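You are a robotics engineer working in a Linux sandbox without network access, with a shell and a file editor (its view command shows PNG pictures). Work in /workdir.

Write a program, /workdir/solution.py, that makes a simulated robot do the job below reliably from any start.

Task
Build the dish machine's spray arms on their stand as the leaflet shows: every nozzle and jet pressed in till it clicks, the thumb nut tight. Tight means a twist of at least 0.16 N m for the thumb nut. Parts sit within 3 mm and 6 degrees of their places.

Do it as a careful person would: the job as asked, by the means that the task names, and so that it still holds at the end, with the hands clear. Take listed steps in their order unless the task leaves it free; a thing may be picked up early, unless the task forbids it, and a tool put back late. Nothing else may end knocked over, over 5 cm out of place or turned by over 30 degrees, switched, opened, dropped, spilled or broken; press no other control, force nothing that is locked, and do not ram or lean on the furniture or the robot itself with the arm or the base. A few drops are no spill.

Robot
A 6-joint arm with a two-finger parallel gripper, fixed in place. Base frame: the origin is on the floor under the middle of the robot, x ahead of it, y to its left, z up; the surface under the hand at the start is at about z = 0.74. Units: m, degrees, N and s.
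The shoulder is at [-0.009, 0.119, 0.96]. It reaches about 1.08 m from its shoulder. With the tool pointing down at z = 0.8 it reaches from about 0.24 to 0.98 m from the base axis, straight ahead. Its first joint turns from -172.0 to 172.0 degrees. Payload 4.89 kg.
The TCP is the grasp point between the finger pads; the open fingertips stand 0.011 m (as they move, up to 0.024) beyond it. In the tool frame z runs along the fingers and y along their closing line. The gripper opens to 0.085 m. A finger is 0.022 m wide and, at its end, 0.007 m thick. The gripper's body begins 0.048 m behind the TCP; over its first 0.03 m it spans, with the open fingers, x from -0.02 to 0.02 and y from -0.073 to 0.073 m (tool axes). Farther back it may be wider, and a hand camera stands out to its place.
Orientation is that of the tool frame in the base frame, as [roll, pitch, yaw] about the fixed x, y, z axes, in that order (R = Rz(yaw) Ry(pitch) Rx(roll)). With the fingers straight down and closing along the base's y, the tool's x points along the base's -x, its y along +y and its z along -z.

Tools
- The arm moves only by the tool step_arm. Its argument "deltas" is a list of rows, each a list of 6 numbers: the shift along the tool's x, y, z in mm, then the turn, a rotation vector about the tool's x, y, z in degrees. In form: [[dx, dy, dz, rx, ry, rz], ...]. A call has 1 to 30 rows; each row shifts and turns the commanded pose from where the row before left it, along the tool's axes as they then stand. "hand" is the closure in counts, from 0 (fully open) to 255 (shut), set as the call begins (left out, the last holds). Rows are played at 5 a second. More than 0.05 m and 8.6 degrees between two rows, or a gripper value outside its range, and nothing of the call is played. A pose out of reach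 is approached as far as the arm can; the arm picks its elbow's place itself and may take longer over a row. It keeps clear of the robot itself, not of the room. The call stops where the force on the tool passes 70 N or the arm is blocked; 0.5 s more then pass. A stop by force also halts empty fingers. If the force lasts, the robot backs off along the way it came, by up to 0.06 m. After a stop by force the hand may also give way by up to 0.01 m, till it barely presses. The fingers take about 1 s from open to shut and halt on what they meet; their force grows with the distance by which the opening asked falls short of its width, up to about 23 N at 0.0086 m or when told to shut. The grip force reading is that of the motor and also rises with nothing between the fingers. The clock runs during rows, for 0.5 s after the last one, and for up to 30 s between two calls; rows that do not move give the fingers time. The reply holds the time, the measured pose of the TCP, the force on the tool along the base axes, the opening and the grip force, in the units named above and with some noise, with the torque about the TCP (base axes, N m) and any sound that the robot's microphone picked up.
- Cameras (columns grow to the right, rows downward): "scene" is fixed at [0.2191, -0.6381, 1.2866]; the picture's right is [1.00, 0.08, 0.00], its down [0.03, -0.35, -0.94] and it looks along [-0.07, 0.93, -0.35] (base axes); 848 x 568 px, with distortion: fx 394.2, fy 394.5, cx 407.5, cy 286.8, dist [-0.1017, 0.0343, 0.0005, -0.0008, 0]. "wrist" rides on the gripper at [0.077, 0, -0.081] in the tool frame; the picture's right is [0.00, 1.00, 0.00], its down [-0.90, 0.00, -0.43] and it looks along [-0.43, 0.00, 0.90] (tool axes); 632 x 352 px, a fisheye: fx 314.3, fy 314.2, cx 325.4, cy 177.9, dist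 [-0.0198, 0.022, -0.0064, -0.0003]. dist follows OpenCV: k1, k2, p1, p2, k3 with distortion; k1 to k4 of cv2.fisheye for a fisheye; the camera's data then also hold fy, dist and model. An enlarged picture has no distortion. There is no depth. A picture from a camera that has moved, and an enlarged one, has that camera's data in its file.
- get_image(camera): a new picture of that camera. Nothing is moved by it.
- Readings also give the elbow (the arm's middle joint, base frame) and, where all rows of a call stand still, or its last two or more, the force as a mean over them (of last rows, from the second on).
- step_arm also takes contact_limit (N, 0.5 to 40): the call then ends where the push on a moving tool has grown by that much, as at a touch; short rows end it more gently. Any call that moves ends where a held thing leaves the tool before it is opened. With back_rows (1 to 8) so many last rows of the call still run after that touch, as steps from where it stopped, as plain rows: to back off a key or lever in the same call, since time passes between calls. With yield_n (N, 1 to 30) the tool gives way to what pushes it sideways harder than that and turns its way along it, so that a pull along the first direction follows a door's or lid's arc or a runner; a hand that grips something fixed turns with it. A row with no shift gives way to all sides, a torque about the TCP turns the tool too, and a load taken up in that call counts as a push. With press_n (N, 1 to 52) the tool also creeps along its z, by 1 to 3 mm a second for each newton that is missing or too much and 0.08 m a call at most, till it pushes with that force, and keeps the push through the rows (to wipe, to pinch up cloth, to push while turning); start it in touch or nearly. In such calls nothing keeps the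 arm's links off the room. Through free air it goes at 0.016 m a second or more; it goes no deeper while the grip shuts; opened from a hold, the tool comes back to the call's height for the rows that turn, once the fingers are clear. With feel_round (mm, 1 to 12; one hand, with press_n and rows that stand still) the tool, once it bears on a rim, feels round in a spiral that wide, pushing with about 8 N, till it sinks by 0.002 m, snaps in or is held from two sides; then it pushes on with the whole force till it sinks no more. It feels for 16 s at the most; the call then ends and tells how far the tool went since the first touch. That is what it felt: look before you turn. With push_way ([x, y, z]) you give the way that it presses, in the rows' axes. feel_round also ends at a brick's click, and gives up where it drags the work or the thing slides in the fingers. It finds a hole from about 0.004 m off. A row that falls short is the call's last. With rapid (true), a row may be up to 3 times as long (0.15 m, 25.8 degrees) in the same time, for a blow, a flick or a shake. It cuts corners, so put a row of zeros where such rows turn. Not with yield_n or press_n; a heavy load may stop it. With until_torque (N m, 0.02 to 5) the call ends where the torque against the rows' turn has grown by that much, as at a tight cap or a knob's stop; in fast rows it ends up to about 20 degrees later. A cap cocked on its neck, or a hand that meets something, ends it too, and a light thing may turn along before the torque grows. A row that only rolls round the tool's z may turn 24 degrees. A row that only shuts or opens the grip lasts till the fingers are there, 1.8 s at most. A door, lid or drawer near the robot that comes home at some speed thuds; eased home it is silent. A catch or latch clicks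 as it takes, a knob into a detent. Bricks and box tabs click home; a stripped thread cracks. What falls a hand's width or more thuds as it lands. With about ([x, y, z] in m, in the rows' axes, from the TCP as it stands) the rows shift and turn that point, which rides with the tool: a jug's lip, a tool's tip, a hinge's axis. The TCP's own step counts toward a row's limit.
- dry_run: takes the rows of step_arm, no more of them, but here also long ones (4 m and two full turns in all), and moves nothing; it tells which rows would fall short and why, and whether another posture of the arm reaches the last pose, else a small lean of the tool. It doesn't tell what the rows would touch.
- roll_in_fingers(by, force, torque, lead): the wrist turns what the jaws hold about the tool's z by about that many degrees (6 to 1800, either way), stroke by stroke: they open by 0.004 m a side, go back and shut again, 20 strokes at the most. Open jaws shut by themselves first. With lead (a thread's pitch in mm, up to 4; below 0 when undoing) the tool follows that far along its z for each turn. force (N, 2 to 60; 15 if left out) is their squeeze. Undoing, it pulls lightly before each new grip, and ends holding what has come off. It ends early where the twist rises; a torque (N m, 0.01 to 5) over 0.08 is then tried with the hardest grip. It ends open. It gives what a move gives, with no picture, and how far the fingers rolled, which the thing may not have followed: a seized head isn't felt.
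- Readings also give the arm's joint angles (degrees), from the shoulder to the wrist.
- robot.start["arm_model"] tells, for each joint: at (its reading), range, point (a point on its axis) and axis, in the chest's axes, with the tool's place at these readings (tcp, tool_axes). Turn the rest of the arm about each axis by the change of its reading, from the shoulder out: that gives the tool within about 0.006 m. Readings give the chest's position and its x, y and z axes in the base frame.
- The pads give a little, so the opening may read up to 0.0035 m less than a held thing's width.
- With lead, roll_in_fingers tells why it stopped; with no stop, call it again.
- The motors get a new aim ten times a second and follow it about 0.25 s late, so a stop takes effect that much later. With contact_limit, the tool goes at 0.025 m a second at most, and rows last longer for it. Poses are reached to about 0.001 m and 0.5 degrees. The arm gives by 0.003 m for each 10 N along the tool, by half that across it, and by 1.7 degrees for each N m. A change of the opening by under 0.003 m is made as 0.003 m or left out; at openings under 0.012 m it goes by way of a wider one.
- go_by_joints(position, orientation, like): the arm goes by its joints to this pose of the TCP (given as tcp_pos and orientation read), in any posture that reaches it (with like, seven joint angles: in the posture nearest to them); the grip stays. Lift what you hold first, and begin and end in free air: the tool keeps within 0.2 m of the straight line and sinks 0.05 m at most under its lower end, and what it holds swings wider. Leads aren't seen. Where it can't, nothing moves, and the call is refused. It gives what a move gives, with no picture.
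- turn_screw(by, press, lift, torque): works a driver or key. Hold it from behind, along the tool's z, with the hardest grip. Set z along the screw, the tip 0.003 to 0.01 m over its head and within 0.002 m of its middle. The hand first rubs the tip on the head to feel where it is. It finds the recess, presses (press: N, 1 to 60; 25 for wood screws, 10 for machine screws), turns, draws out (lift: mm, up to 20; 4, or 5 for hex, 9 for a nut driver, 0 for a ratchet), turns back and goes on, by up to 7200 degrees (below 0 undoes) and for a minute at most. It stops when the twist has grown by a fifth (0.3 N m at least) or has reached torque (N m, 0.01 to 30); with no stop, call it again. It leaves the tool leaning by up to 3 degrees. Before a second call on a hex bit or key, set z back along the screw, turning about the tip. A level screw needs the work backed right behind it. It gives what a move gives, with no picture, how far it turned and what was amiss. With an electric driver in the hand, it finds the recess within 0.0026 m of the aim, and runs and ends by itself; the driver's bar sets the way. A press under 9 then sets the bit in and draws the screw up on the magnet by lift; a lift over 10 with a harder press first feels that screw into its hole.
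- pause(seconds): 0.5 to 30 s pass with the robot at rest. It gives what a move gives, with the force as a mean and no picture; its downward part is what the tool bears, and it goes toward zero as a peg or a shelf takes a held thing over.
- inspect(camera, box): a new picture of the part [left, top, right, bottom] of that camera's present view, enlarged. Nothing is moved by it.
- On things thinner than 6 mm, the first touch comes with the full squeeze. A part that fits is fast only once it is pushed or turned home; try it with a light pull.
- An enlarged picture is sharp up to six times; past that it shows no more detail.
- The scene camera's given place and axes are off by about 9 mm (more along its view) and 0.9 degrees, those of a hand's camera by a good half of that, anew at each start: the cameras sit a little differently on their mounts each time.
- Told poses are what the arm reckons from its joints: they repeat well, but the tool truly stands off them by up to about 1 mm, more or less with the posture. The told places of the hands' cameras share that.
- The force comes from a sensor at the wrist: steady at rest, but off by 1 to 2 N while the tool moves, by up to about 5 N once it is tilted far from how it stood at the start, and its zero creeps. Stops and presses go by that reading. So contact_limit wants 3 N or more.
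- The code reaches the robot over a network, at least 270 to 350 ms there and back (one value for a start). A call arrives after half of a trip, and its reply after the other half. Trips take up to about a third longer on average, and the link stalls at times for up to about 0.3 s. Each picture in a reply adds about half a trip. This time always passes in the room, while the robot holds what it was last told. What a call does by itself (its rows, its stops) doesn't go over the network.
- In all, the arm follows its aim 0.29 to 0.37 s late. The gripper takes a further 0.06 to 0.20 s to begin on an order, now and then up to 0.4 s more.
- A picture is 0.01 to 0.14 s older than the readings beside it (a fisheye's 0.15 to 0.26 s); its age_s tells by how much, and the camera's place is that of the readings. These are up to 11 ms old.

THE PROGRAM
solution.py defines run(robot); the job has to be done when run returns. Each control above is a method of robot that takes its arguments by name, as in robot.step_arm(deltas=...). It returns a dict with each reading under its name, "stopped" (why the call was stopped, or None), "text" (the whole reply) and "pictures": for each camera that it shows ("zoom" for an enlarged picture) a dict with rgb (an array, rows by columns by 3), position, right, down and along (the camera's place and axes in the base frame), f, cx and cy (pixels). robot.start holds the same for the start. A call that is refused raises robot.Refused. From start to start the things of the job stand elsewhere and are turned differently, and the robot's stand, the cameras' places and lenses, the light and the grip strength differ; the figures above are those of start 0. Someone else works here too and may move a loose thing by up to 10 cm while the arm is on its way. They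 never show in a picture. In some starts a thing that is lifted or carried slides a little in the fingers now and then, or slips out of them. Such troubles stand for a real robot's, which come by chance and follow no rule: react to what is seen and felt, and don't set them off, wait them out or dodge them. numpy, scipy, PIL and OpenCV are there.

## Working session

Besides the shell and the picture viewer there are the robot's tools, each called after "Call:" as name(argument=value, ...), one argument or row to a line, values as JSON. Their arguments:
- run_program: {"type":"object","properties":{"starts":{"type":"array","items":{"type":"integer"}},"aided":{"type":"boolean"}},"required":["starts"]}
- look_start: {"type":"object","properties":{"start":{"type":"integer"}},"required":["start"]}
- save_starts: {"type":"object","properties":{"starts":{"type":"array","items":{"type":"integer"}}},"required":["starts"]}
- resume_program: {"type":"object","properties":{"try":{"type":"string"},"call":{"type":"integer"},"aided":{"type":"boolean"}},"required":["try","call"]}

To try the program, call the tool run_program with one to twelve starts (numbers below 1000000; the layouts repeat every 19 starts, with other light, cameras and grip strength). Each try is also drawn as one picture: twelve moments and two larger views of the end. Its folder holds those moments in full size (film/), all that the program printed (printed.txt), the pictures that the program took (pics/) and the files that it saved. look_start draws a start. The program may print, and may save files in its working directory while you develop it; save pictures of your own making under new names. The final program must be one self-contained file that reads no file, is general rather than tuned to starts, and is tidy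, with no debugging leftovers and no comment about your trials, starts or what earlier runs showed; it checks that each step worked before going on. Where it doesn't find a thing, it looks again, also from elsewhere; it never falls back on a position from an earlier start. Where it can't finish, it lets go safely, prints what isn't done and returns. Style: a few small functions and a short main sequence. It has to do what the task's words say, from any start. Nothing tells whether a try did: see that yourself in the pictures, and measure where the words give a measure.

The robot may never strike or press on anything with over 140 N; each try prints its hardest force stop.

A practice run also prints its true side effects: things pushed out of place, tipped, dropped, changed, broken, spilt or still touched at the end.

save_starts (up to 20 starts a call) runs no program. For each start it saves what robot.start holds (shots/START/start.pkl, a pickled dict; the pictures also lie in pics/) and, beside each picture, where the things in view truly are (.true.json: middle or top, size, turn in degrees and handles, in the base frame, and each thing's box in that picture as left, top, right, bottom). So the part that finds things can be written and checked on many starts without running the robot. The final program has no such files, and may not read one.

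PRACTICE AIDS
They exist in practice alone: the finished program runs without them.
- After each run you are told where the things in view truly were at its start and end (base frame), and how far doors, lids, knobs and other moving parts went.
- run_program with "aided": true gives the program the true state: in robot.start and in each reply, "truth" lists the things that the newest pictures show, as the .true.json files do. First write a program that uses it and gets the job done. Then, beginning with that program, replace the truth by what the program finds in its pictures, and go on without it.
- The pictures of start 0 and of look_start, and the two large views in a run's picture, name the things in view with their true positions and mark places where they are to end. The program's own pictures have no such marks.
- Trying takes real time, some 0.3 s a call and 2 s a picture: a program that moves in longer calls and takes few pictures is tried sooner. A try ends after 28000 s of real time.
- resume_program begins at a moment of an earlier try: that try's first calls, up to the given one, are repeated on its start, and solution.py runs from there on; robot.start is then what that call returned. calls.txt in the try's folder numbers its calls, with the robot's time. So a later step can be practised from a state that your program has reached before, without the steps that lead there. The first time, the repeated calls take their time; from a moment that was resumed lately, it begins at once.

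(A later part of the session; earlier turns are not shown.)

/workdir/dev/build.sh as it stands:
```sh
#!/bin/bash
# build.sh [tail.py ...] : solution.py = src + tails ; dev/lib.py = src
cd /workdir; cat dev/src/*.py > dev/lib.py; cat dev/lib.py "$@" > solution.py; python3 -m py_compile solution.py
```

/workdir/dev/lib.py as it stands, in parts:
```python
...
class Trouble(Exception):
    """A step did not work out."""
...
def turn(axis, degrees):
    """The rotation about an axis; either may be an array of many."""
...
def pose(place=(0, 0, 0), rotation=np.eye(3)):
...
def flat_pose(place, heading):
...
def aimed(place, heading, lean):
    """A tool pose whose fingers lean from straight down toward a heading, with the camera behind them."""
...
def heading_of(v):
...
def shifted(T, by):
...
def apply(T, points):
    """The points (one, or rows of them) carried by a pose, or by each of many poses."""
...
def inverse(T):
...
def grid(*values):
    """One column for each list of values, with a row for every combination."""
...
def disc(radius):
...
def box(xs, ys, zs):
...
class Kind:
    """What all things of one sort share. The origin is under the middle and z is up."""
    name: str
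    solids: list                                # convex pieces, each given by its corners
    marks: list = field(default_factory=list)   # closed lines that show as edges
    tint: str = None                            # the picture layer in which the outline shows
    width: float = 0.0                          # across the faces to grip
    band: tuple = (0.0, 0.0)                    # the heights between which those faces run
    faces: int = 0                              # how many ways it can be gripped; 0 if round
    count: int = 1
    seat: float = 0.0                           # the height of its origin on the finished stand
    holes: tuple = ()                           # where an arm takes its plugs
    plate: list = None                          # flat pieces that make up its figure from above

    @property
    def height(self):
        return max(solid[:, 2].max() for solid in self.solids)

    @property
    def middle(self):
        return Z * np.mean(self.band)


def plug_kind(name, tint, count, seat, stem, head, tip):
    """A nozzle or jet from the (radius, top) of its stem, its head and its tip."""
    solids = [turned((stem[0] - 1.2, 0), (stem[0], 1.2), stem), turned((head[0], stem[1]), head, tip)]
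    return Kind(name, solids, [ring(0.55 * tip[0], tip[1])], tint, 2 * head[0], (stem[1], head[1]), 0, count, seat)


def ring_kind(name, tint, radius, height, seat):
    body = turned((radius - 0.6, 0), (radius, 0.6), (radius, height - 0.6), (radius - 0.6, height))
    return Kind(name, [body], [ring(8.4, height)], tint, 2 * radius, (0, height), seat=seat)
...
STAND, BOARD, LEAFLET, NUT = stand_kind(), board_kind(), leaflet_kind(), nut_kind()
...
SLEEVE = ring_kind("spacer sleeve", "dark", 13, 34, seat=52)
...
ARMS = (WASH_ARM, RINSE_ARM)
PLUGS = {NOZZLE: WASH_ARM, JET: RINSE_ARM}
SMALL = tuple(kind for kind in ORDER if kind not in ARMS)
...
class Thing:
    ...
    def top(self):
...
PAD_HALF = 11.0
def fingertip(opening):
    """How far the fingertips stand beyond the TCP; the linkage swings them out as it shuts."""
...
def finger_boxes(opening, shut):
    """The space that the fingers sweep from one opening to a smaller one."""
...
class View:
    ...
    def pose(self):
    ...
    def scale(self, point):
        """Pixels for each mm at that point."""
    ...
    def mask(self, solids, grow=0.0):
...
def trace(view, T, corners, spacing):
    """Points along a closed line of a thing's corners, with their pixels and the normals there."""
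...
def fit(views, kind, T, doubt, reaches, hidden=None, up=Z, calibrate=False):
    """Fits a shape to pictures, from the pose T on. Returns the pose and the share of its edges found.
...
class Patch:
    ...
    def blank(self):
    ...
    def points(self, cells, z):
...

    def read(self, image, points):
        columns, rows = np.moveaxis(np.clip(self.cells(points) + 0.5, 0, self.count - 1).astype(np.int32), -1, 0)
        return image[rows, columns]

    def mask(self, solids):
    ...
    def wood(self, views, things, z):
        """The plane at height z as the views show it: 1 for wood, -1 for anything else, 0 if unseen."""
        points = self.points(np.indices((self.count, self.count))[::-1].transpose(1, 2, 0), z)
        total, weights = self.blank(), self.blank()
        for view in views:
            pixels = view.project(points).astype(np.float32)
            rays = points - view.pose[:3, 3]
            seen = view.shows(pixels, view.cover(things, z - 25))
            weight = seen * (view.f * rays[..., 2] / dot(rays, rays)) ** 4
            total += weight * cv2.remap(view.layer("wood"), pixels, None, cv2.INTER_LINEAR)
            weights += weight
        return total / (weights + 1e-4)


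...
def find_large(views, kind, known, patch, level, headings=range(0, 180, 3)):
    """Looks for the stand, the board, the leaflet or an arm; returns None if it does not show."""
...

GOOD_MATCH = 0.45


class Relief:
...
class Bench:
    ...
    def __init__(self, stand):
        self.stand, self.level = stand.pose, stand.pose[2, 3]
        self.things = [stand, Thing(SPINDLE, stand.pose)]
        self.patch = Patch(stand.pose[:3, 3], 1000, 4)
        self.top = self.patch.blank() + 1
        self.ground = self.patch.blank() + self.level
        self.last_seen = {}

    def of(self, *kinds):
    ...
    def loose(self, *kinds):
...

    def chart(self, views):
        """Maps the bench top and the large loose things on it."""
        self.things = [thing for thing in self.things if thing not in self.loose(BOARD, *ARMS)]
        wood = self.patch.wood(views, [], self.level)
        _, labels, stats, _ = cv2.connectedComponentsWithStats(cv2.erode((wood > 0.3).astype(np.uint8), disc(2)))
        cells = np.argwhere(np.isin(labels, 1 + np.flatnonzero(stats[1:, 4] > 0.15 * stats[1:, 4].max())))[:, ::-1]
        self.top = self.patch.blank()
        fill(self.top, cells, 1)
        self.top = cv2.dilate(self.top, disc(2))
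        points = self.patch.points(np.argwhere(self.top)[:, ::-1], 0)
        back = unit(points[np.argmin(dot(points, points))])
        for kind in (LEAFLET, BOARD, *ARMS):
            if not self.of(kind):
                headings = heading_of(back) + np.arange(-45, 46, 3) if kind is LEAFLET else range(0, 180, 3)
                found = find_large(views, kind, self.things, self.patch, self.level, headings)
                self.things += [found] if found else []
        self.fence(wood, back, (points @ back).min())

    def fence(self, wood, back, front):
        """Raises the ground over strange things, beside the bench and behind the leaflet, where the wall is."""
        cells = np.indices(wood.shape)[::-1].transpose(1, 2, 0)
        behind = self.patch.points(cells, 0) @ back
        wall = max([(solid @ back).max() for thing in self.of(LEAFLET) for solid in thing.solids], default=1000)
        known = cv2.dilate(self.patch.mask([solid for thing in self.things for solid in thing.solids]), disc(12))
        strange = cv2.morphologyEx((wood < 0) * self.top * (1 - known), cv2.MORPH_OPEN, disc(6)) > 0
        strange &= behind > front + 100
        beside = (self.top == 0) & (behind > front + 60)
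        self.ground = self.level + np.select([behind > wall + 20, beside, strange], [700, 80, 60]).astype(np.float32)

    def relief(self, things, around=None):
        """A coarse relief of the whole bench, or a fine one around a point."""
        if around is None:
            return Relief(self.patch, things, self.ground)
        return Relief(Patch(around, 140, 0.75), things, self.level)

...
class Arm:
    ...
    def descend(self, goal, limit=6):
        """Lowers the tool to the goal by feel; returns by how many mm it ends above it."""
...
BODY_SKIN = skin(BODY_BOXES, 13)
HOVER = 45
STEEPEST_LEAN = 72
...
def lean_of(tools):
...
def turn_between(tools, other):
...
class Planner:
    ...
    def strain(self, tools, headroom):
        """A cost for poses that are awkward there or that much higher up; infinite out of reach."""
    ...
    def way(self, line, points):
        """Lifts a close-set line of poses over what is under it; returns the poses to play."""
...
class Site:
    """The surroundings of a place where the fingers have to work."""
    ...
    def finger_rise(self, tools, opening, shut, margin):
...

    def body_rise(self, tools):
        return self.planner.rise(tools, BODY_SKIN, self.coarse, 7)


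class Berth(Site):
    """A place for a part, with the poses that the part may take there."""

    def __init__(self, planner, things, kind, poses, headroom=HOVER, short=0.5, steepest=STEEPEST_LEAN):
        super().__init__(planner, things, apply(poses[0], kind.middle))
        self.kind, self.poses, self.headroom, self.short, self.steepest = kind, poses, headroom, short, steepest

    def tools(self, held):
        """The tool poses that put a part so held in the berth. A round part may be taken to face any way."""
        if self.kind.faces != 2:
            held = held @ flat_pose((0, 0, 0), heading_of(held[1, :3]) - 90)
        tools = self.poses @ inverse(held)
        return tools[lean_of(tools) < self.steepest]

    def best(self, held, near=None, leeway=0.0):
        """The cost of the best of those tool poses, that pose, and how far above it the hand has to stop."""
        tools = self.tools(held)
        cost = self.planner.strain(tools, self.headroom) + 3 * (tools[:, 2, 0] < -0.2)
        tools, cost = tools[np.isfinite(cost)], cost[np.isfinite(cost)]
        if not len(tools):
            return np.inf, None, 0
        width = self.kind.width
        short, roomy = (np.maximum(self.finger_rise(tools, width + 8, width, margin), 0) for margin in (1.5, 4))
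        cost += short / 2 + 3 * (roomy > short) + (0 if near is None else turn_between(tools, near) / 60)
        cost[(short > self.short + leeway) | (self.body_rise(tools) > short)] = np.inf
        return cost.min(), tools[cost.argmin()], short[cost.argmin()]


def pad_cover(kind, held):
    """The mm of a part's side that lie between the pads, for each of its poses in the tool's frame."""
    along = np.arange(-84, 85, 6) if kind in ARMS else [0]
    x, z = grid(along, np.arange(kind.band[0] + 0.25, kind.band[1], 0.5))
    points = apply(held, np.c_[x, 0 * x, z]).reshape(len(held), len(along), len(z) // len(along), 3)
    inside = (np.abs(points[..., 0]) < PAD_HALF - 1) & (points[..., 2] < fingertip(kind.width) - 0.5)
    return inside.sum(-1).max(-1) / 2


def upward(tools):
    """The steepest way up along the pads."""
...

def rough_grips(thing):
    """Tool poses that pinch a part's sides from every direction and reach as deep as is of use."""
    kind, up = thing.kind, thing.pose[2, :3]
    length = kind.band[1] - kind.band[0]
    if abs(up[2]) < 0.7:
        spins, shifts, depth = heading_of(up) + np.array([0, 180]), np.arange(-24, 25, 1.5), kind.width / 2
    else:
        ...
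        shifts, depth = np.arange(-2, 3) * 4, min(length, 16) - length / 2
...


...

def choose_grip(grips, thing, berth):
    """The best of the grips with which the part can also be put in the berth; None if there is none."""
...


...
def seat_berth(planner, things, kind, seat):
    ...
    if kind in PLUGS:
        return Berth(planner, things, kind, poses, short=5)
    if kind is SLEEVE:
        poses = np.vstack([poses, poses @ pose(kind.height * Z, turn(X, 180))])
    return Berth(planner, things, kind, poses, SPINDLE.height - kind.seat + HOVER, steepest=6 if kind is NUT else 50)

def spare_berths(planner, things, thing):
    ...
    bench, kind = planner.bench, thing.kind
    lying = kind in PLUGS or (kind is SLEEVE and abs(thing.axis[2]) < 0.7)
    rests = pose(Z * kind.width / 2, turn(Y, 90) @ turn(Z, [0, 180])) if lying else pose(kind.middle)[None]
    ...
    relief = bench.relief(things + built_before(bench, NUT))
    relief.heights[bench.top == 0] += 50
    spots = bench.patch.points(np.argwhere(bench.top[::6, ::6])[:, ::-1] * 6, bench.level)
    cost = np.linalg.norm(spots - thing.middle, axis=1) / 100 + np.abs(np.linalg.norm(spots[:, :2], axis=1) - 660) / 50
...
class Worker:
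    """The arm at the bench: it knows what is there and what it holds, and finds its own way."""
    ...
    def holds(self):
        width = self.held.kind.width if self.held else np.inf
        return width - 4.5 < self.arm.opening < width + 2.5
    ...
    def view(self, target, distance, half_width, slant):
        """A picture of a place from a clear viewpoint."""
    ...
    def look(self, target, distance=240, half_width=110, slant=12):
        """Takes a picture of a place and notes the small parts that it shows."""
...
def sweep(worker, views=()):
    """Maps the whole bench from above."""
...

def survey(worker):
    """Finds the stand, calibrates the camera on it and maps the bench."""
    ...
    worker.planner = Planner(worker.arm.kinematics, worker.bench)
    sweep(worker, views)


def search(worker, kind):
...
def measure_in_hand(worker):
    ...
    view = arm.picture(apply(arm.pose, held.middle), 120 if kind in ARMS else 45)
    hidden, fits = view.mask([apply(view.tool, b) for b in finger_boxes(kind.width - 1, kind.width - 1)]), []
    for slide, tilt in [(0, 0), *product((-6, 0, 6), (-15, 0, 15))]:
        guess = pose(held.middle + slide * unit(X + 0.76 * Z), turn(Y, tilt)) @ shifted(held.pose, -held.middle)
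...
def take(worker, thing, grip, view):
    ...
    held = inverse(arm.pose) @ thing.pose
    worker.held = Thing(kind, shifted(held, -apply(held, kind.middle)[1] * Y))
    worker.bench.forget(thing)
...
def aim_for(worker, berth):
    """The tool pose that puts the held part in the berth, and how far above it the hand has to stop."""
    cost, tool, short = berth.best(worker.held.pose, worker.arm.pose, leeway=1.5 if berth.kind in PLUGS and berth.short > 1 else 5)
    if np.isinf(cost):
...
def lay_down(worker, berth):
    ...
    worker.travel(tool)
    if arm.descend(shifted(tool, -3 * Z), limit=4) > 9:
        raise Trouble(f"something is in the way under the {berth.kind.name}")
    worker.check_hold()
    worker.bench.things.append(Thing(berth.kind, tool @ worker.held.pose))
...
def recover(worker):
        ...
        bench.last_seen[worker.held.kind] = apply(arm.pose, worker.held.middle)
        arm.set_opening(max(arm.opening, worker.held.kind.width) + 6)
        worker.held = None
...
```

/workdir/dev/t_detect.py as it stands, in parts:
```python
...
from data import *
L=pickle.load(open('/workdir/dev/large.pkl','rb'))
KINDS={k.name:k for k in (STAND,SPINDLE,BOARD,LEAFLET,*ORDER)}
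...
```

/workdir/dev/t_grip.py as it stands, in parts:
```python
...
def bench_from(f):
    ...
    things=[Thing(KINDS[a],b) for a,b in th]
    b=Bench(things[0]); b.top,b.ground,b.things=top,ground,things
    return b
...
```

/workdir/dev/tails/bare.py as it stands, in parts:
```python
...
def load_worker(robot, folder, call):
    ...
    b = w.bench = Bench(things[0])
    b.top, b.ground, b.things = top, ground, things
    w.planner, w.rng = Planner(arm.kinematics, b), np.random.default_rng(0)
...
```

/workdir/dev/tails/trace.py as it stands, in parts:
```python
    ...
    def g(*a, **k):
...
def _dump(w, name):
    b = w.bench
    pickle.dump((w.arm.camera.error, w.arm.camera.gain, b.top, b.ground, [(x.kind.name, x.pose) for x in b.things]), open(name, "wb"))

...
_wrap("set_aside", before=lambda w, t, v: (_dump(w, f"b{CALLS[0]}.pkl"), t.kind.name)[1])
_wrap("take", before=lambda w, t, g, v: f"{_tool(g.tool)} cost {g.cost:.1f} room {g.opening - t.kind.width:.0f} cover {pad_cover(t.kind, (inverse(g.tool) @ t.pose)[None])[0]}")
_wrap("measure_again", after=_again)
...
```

View /workdir/v/t1.png

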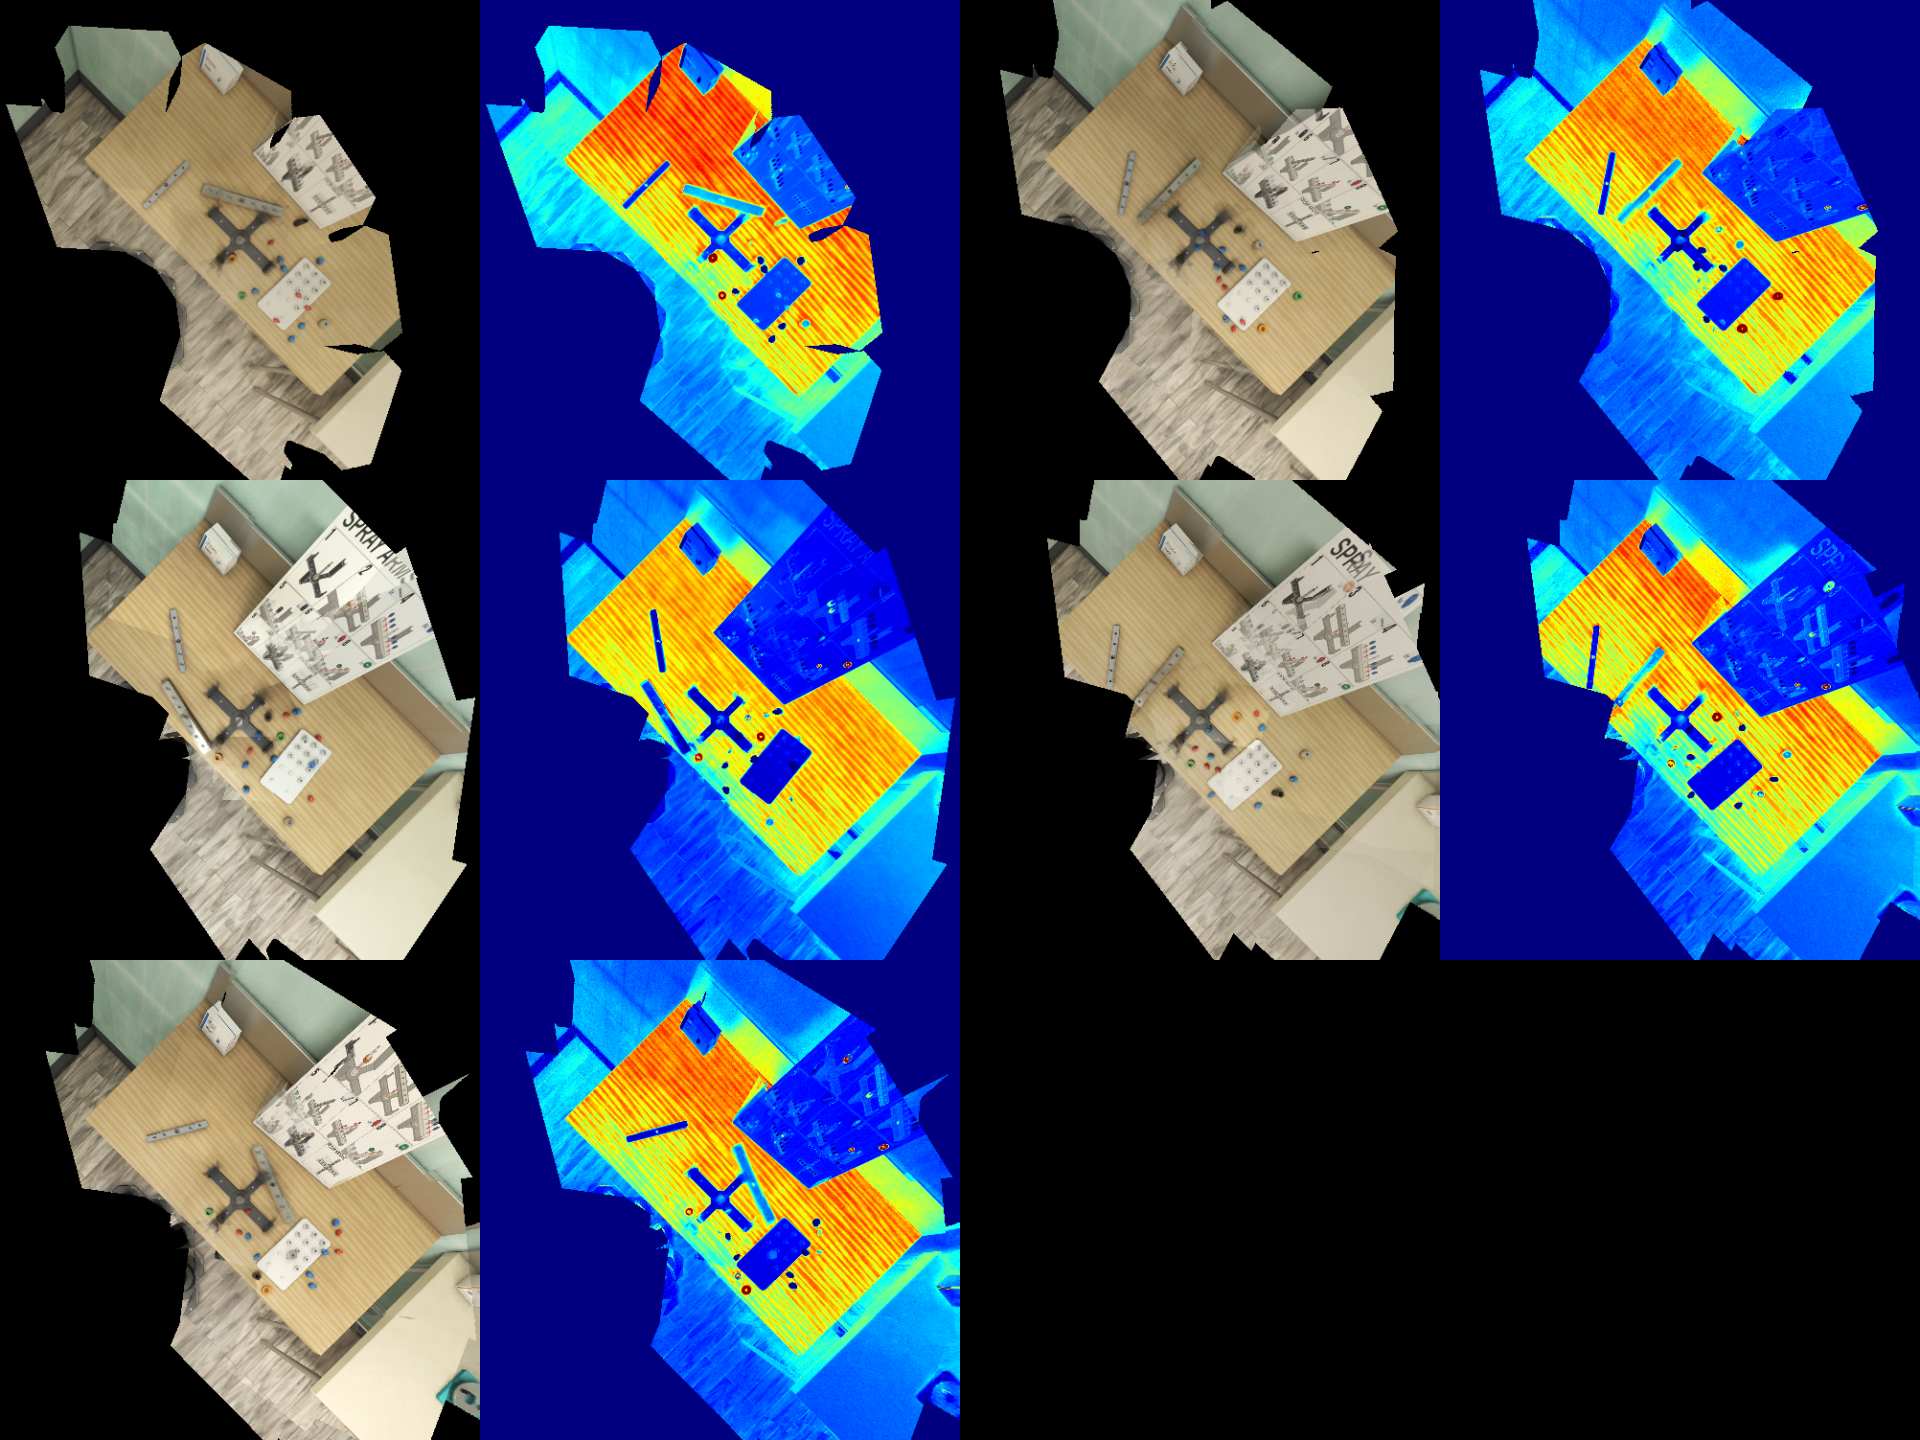

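```bash
cd /workdir && cat > dev/ed.py <<'EOF'
def sub(p,a,b,new):
    p='/workdir/dev/'+p; s=open(p).read(); i=s.index(a); j=s.index(b,i) if b else len(s); open(p,'w').write(s[:i]+new+s[j:])
def rep(p,a,b):
    p='/workdir/dev/'+p; s=open(p).read(); assert a in s,a; open(p,'w').write(s.replace(a,b))
HD,SH,V,D,B,A,P,G,J,H=['src/'+x+'.py' for x in '00_head 10_shapes 20_vision 30_detect 35_bench 40_arm 50_plan 55_grip 60_job 70_handle'.split()]
T='tails/trace.py'
EOF
cd dev && python3 - <<'EOF'
from ed import *
rep(D,'''    def read(self, image, points):''','''    def everywhere(self, z):
        return self.points(np.indices((self.count, self.count))[::-1].transpose(1, 2, 0), z)

    def read(self, image, points):''')
rep(D,'points = self.points(np.indices((self.count, self.count))[::-1].transpose(1, 2, 0), z)\n        total','points = self.everywhere(z)\n        total')
sub(B,'        self.top = self.patch.blank() + 1','    def of(','''        self.back = self.stand[:3, 1] * np.sign(self.stand[:3, 1] @ self.stand[:3, 3])
        self.top, self.bare = self.patch.blank() + 1, self.patch.blank()
        self.ground = self.patch.blank() + self.level
        self.last_seen = {}

''')
sub(B,'    def chart(','    def relief(','''    def chart(self, views):
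        """Maps the bench top and the large loose things on it."""
        self.things = [thing for thing in self.things if thing not in self.loose(BOARD, *ARMS)]
        for kind in (LEAFLET, BOARD, *ARMS):
            if not self.of(kind):
                headings = heading_of(self.back) + np.arange(-45, 46, 3) if kind is LEAFLET else range(0, 180, 3)
                found = find_large(views, kind, self.things, self.patch, self.level, headings)
                self.things += [found] if found else []
        wood = self.patch.wood(views, self.things, self.level)
        self.top = self.best_rectangle(np.clip(wood - 0.6, -0.4, 0.4) * (wood != 0))
        self.bare = self.top * (cv2.blur(wood, (3, 3)) > 0.1)
        self.fence(wood)

    def best_rectangle(self, scores):
        """The cells of the rectangle around the stand, and square to it, that has the highest sum."""
        steps = (apply(inverse(self.stand), self.patch.everywhere(0))[..., :2] / self.patch.cell + 400).astype(int)
        inside = np.abs(steps - 400) < 50
        for axis in (0, 1, 0, 1):
            run = np.cumsum(np.bincount(steps[..., axis].ravel(), (scores * inside[..., 1 - axis]).ravel()))
            inside[..., axis] = (steps[..., axis] > run[:400].argmin()) & (steps[..., axis] <= 400 + run[400:].argmax())
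        return inside.all(-1).astype(np.float32)

    def fence(self, wood):
        """Raises the ground over strange things, beside the bench and behind the leaflet, where the wall is."""
        behind = self.patch.everywhere(0) @ self.back
        front = behind[self.top > 0].min()
        wall = max([(solid @ self.back).max() for thing in self.of(LEAFLET) for solid in thing.solids], default=1000)
        strange = cv2.morphologyEx((wood < 0) * self.top, cv2.MORPH_OPEN, disc(6)) > 0
        strange &= behind > self.stand[:3, 3] @ self.back
        beside = (self.top == 0) & (behind > front + 60)
        self.ground = self.level + np.select([behind > wall + 20, beside, strange], [700, 80, 60]).astype(np.float32)

''')
# widths and endwise grips
rep(SH,'''        return Z * np.mean(self.band)
''','''        return Z * np.mean(self.band)

    def width_in(self, held):
        """The width between the pads, for that pose in the tool's frame."""
        return self.height if is_endwise(held) else self.width


def is_endwise(held):
    """Whether the fingers close along the axis of a part with that pose in the tool's frame."""
    return np.abs(held[..., 1, 2]) > 0.7
''')
rep(P,'''    def body_rise(self, tools):
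        return self.planner.rise(tools, BODY_SKIN, self.coarse, 7)''','') if False else None
sub(G,'    def body_rise','class Berth','''    def body_rise(self, tools, margin=8):
        return self.planner.rise(tools, BODY_SKIN, self.coarse, margin)


''')
sub(G,'class Berth','def pad_cover','''class Berth(Site):
    """A place for a part, with the poses that the part may take there."""

    def __init__(self, planner, things, kind, poses, headroom=HOVER, short=(1, 6), steepest=STEEPEST_LEAN):
        """short: how far above the place the hand may have to stop, by the plan and at the worst."""
        super().__init__(planner, things, apply(poses[0], kind.middle))
        self.kind, self.poses, self.headroom, self.short, self.steepest = kind, poses, headroom, short, steepest

    def tools(self, held):
        """The tool poses that put a part so held in the berth. A round part may be taken to face any way."""
        if self.kind.faces != 2:
            facing = heading_of(held[2, :3]) if is_endwise(held) else heading_of(held[1, :3]) - 90
            held = held @ flat_pose((0, 0, 0), facing)
        tools = self.poses @ inverse(held)
        return tools[lean_of(tools) < self.steepest]

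    def best(self, held, near=None):
        """The cost of the best of those tool poses, that pose, and how far above it the hand has to stop.

        With near, the pose of a hand that already holds the part, less is asked of the fit.
        """
        tools, planning = self.tools(held), near is None
        tools = tools[lean_of(tools) < self.steepest - 3 * planning]
        cost = self.planner.strain(tools, self.headroom) + 3 * (tools[:, 2, 0] < -0.2)
        tools, cost = tools[np.isfinite(cost)], cost[np.isfinite(cost)]
        if not len(tools):
            return np.inf, None, 0
        width = self.kind.width_in(held)
        short, roomy = (np.maximum(self.finger_rise(tools, width + 8, width, margin), 0) for margin in (1.5, 4))
        cost += short / 2 + 3 * (roomy > short) + (0 if planning else turn_between(tools, near) / 30)
        cost += 2 * (self.body_rise(tools, 12) > short)
        cost[(short > self.short[not planning]) | (self.body_rise(tools, 8 if planning else 4) > short)] = np.inf
        return cost.min(), tools[cost.argmin()], short[cost.argmin()]


''')
sub(G,'def rough_grips','def choose_grip','''def side_grips(thing):
    """Tool poses that pinch a part's sides from every direction and reach as deep as is of use."""
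    kind, up = thing.kind, thing.pose[2, :3]
    length = kind.band[1] - kind.band[0]
    if thing.lies:
        spins, shifts, depth = heading_of(up) + np.array([0, 180]), np.arange(-24, 25, 1.5), kind.width / 2
    else:
        spins = np.arange(0, 360, 360 / kind.faces) if kind.faces else heading_of(up) + np.arange(0, 360, 15)
        shifts, depth = np.arange(-2, 3) * 4, min(length, 16) - length / 2
    spin, slant, shift = grid(spins, np.arange(-180, 180, 7.5), np.arange(-60, 61, 10) if kind in ARMS else shifts)
    return reaching(thing.pose @ aimed(kind.middle, spin, slant), shift, depth, kind.width)


def end_grips(thing):
    """Tool poses that pinch a lying part by its two ends."""
    kind = thing.kind
    side, slant, shift = grid((-90, 90), np.arange(-180, 180, 7.5), np.arange(-15, 16, 3))
    tools = thing.pose @ pose(Z * kind.height / 2, turn(Z, slant) @ turn(X, side))
    return reaching(tools, shift, kind.width / 2, kind.height)


def reaching(tools, shift, depth, width):
    """Shifts tool poses level along the pads, and sets the fingertips that deep under the TCP's place."""
    tools = shifted(tools, shift[:, None] * np.cross(tools[:, :3, 1], upward(tools)) - depth * upward(tools))
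    return tools[lean_of(tools) < 55] @ pose(-fingertip(width) * Z)


def grip_cost(thing, tools):
    """Prefers grips that cover much of the part near its middle, with the camera looking along its axis."""
    kind, held = thing.kind, inverse(tools) @ thing.pose
    cover, middle = pad_cover(kind, held), apply(held, kind.middle)
    if is_endwise(held).any():
        inset = np.minimum(PAD_HALF - np.abs(middle[:, 0]), fingertip(kind.height) - middle[:, 2])
        return np.where(inset > 2, 5 + np.maximum(7 - inset, 0), np.inf)
    cost = np.maximum(min(kind.band[1] - kind.band[0] - 3, 12) - cover, 0) + np.abs(middle[:, 0]) / 8
    if kind in PLUGS:
        corners = apply(inverse(held), box((-PAD_HALF, PAD_HALF), (0,), (fingertip(kind.width),)))
        cost += np.maximum(kind.band[0] - corners[..., 2].min(1) - 2, 0) / 2
    else:
        slant = np.degrees(np.arctan2(held[:, 0, 2], np.abs(held[:, 2, 2])))
        cost += np.abs(slant - (0 if kind is NUT else 30)) / 8
    return np.where(cover >= 3.5, cost, np.inf)


@dataclass
class Grip:
    tool: np.ndarray
    opening: float
    cost: float


def clear_grips(planner, things, thing):
    """The grips on a part that touch nothing else, best first."""
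    site, grips = Site(planner, [other for other in things if other is not thing], thing.middle), []
    site.coarse = planner.bench.relief(things)
    families = [(side_grips(thing), thing.kind.width)] + [(end_grips(thing), thing.kind.height)] * int(thing.lies)
    for (rough, width), (room, margin, penalty) in product(families, ((5, 3, 0), (3, 1.5, 3))):
        rough = rough[np.isfinite(planner.strain(rough, HOVER))]
        rise = site.finger_rise(rough, width + 2 * room, width, margin)
        tools = shifted(rough, upward(rough) * (np.maximum(rise, 0) / upward(rough)[:, 2])[:, None])[rise < 25]
        cost = grip_cost(thing, tools) + planner.strain(tools, HOVER) + penalty
        tools, cost = tools[np.isfinite(cost)], cost[np.isfinite(cost)]
        clear = (site.body_rise(tools) <= 0) & (site.finger_rise(tools, width + 2 * room, width, margin) < 0.3)
        grips += [Grip(tool, width + 2 * room, value) for tool, value in zip(tools[clear], cost[clear])]
    return sorted(grips, key=lambda grip: grip.cost)


''')
rep(SH,'''    @property
    def middle(self):
        return apply(self.pose''','''    @property
    def lies(self):
        return abs(self.axis[2]) < 0.7

    @property
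    def middle(self):
        return apply(self.pose''')
rep(G,'Berth(planner, things, kind, poses, short=5)','Berth(planner, things, kind, poses, short=(5, 6.5))')
rep(G,'steepest=6 if kind is NUT else 50','steepest=9 if kind is NUT else 53')
rep(G,'(kind is SLEEVE and abs(thing.axis[2]) < 0.7)','(kind is SLEEVE and thing.lies)')
rep(G,'relief.heights[bench.top == 0] += 50','relief.heights[bench.bare == 0] += 2')
rep(G,'np.argwhere(bench.top[::6, ::6])','np.argwhere(bench.bare[::6, ::6])')
rep(H,'berth.best(worker.held.pose, worker.arm.pose, leeway=1.5 if berth.kind in PLUGS and berth.short > 1 else 5)','berth.best(worker.held.pose, near=worker.arm.pose)')
rep(H,'''    hidden, fits = view.mask([apply(view.tool, b) for b in finger_boxes(kind.width - 1, kind.width - 1)]), []
''','''    gap = kind.width_in(held.pose) - 1
    hidden, fits = view.mask([apply(view.tool, solid) for solid in finger_boxes(gap, gap)]), []
''')
rep(H,'-apply(held, kind.middle)[1] * Y','-apply(held, Z * kind.height / 2)[1] * Y')
rep(H,'''    if arm.descend(shifted(tool, -3 * Z), limit=4) > 9:
        raise Trouble(f"something is in the way under the {berth.kind.name}")
''','''    if not 1.5 < arm.descend(shifted(tool, -5 * Z), limit=4) < 12:
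        raise Trouble(f"the bench was not felt under the {berth.kind.name}")
''')
rep(H,'max(arm.opening, worker.held.kind.width) + 6','max(arm.opening, worker.held.kind.width_in(worker.held.pose)) + 6')
rep(J,'width = self.held.kind.width if self.held else np.inf','width = self.held.kind.width_in(self.held.pose) if self.held else np.inf')
rep(J,'''def survey(worker):''','''def look_closer(worker):
    """Takes a close picture of every small part that has only been seen from afar."""
    visited = []
    while len(visited) < 40:
        blurred = [thing for thing in worker.bench.loose(*SMALL)
                   if thing not in visited and thing.view and thing.view.scale(thing.middle) < SHARP]
        if not blurred:
            return
        visited.append(min(blurred, key=lambda thing: np.linalg.norm(thing.middle - worker.arm.pose[:3, 3])))
        with suppress(Trouble):
            worker.look(visited[-1].middle)


def survey(worker):''')
rep(J,'''    sweep(worker, views)
''','''    sweep(worker, views)
    look_closer(worker)
''')
rep(B,'GOOD_MATCH = 0.45\n','GOOD_MATCH = 0.45\nSHARP = 2.2     # pixels for each mm in a close picture\n')
rep(T,'b.top, b.ground, [(x','b.top + b.bare, b.ground, [(x')
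rep('tails/bare.py','b.top, b.ground, b.things = top, ground, things','b.top, b.bare, b.ground, b.things = np.minimum(top, 1), np.maximum(top - 1, 0), ground, things')
rep('t_grip.py','b.top,b.ground,b.things=top,ground,things','b.top,b.bare,b.ground,b.things=np.minimum(top,1),np.maximum(top-1,0),ground,things')
rep(T,'g.opening - t.kind.width:.0f}','g.opening - t.kind.width_in(inverse(g.tool) @ t.pose):.0f}{" END" if is_endwise(inverse(g.tool) @ t.pose) else ""}'.replace('" END"',"' END'").replace('""',"''"))
EOF
cd .. && cat > dev/tails/exp.py <<'EOF'


def run(robot):
    survey(Worker(robot))
EOF
dev/build.sh dev/tails/log.py dev/tails/trace.py dev/tails/exp.py
```

```text
(no output)
```

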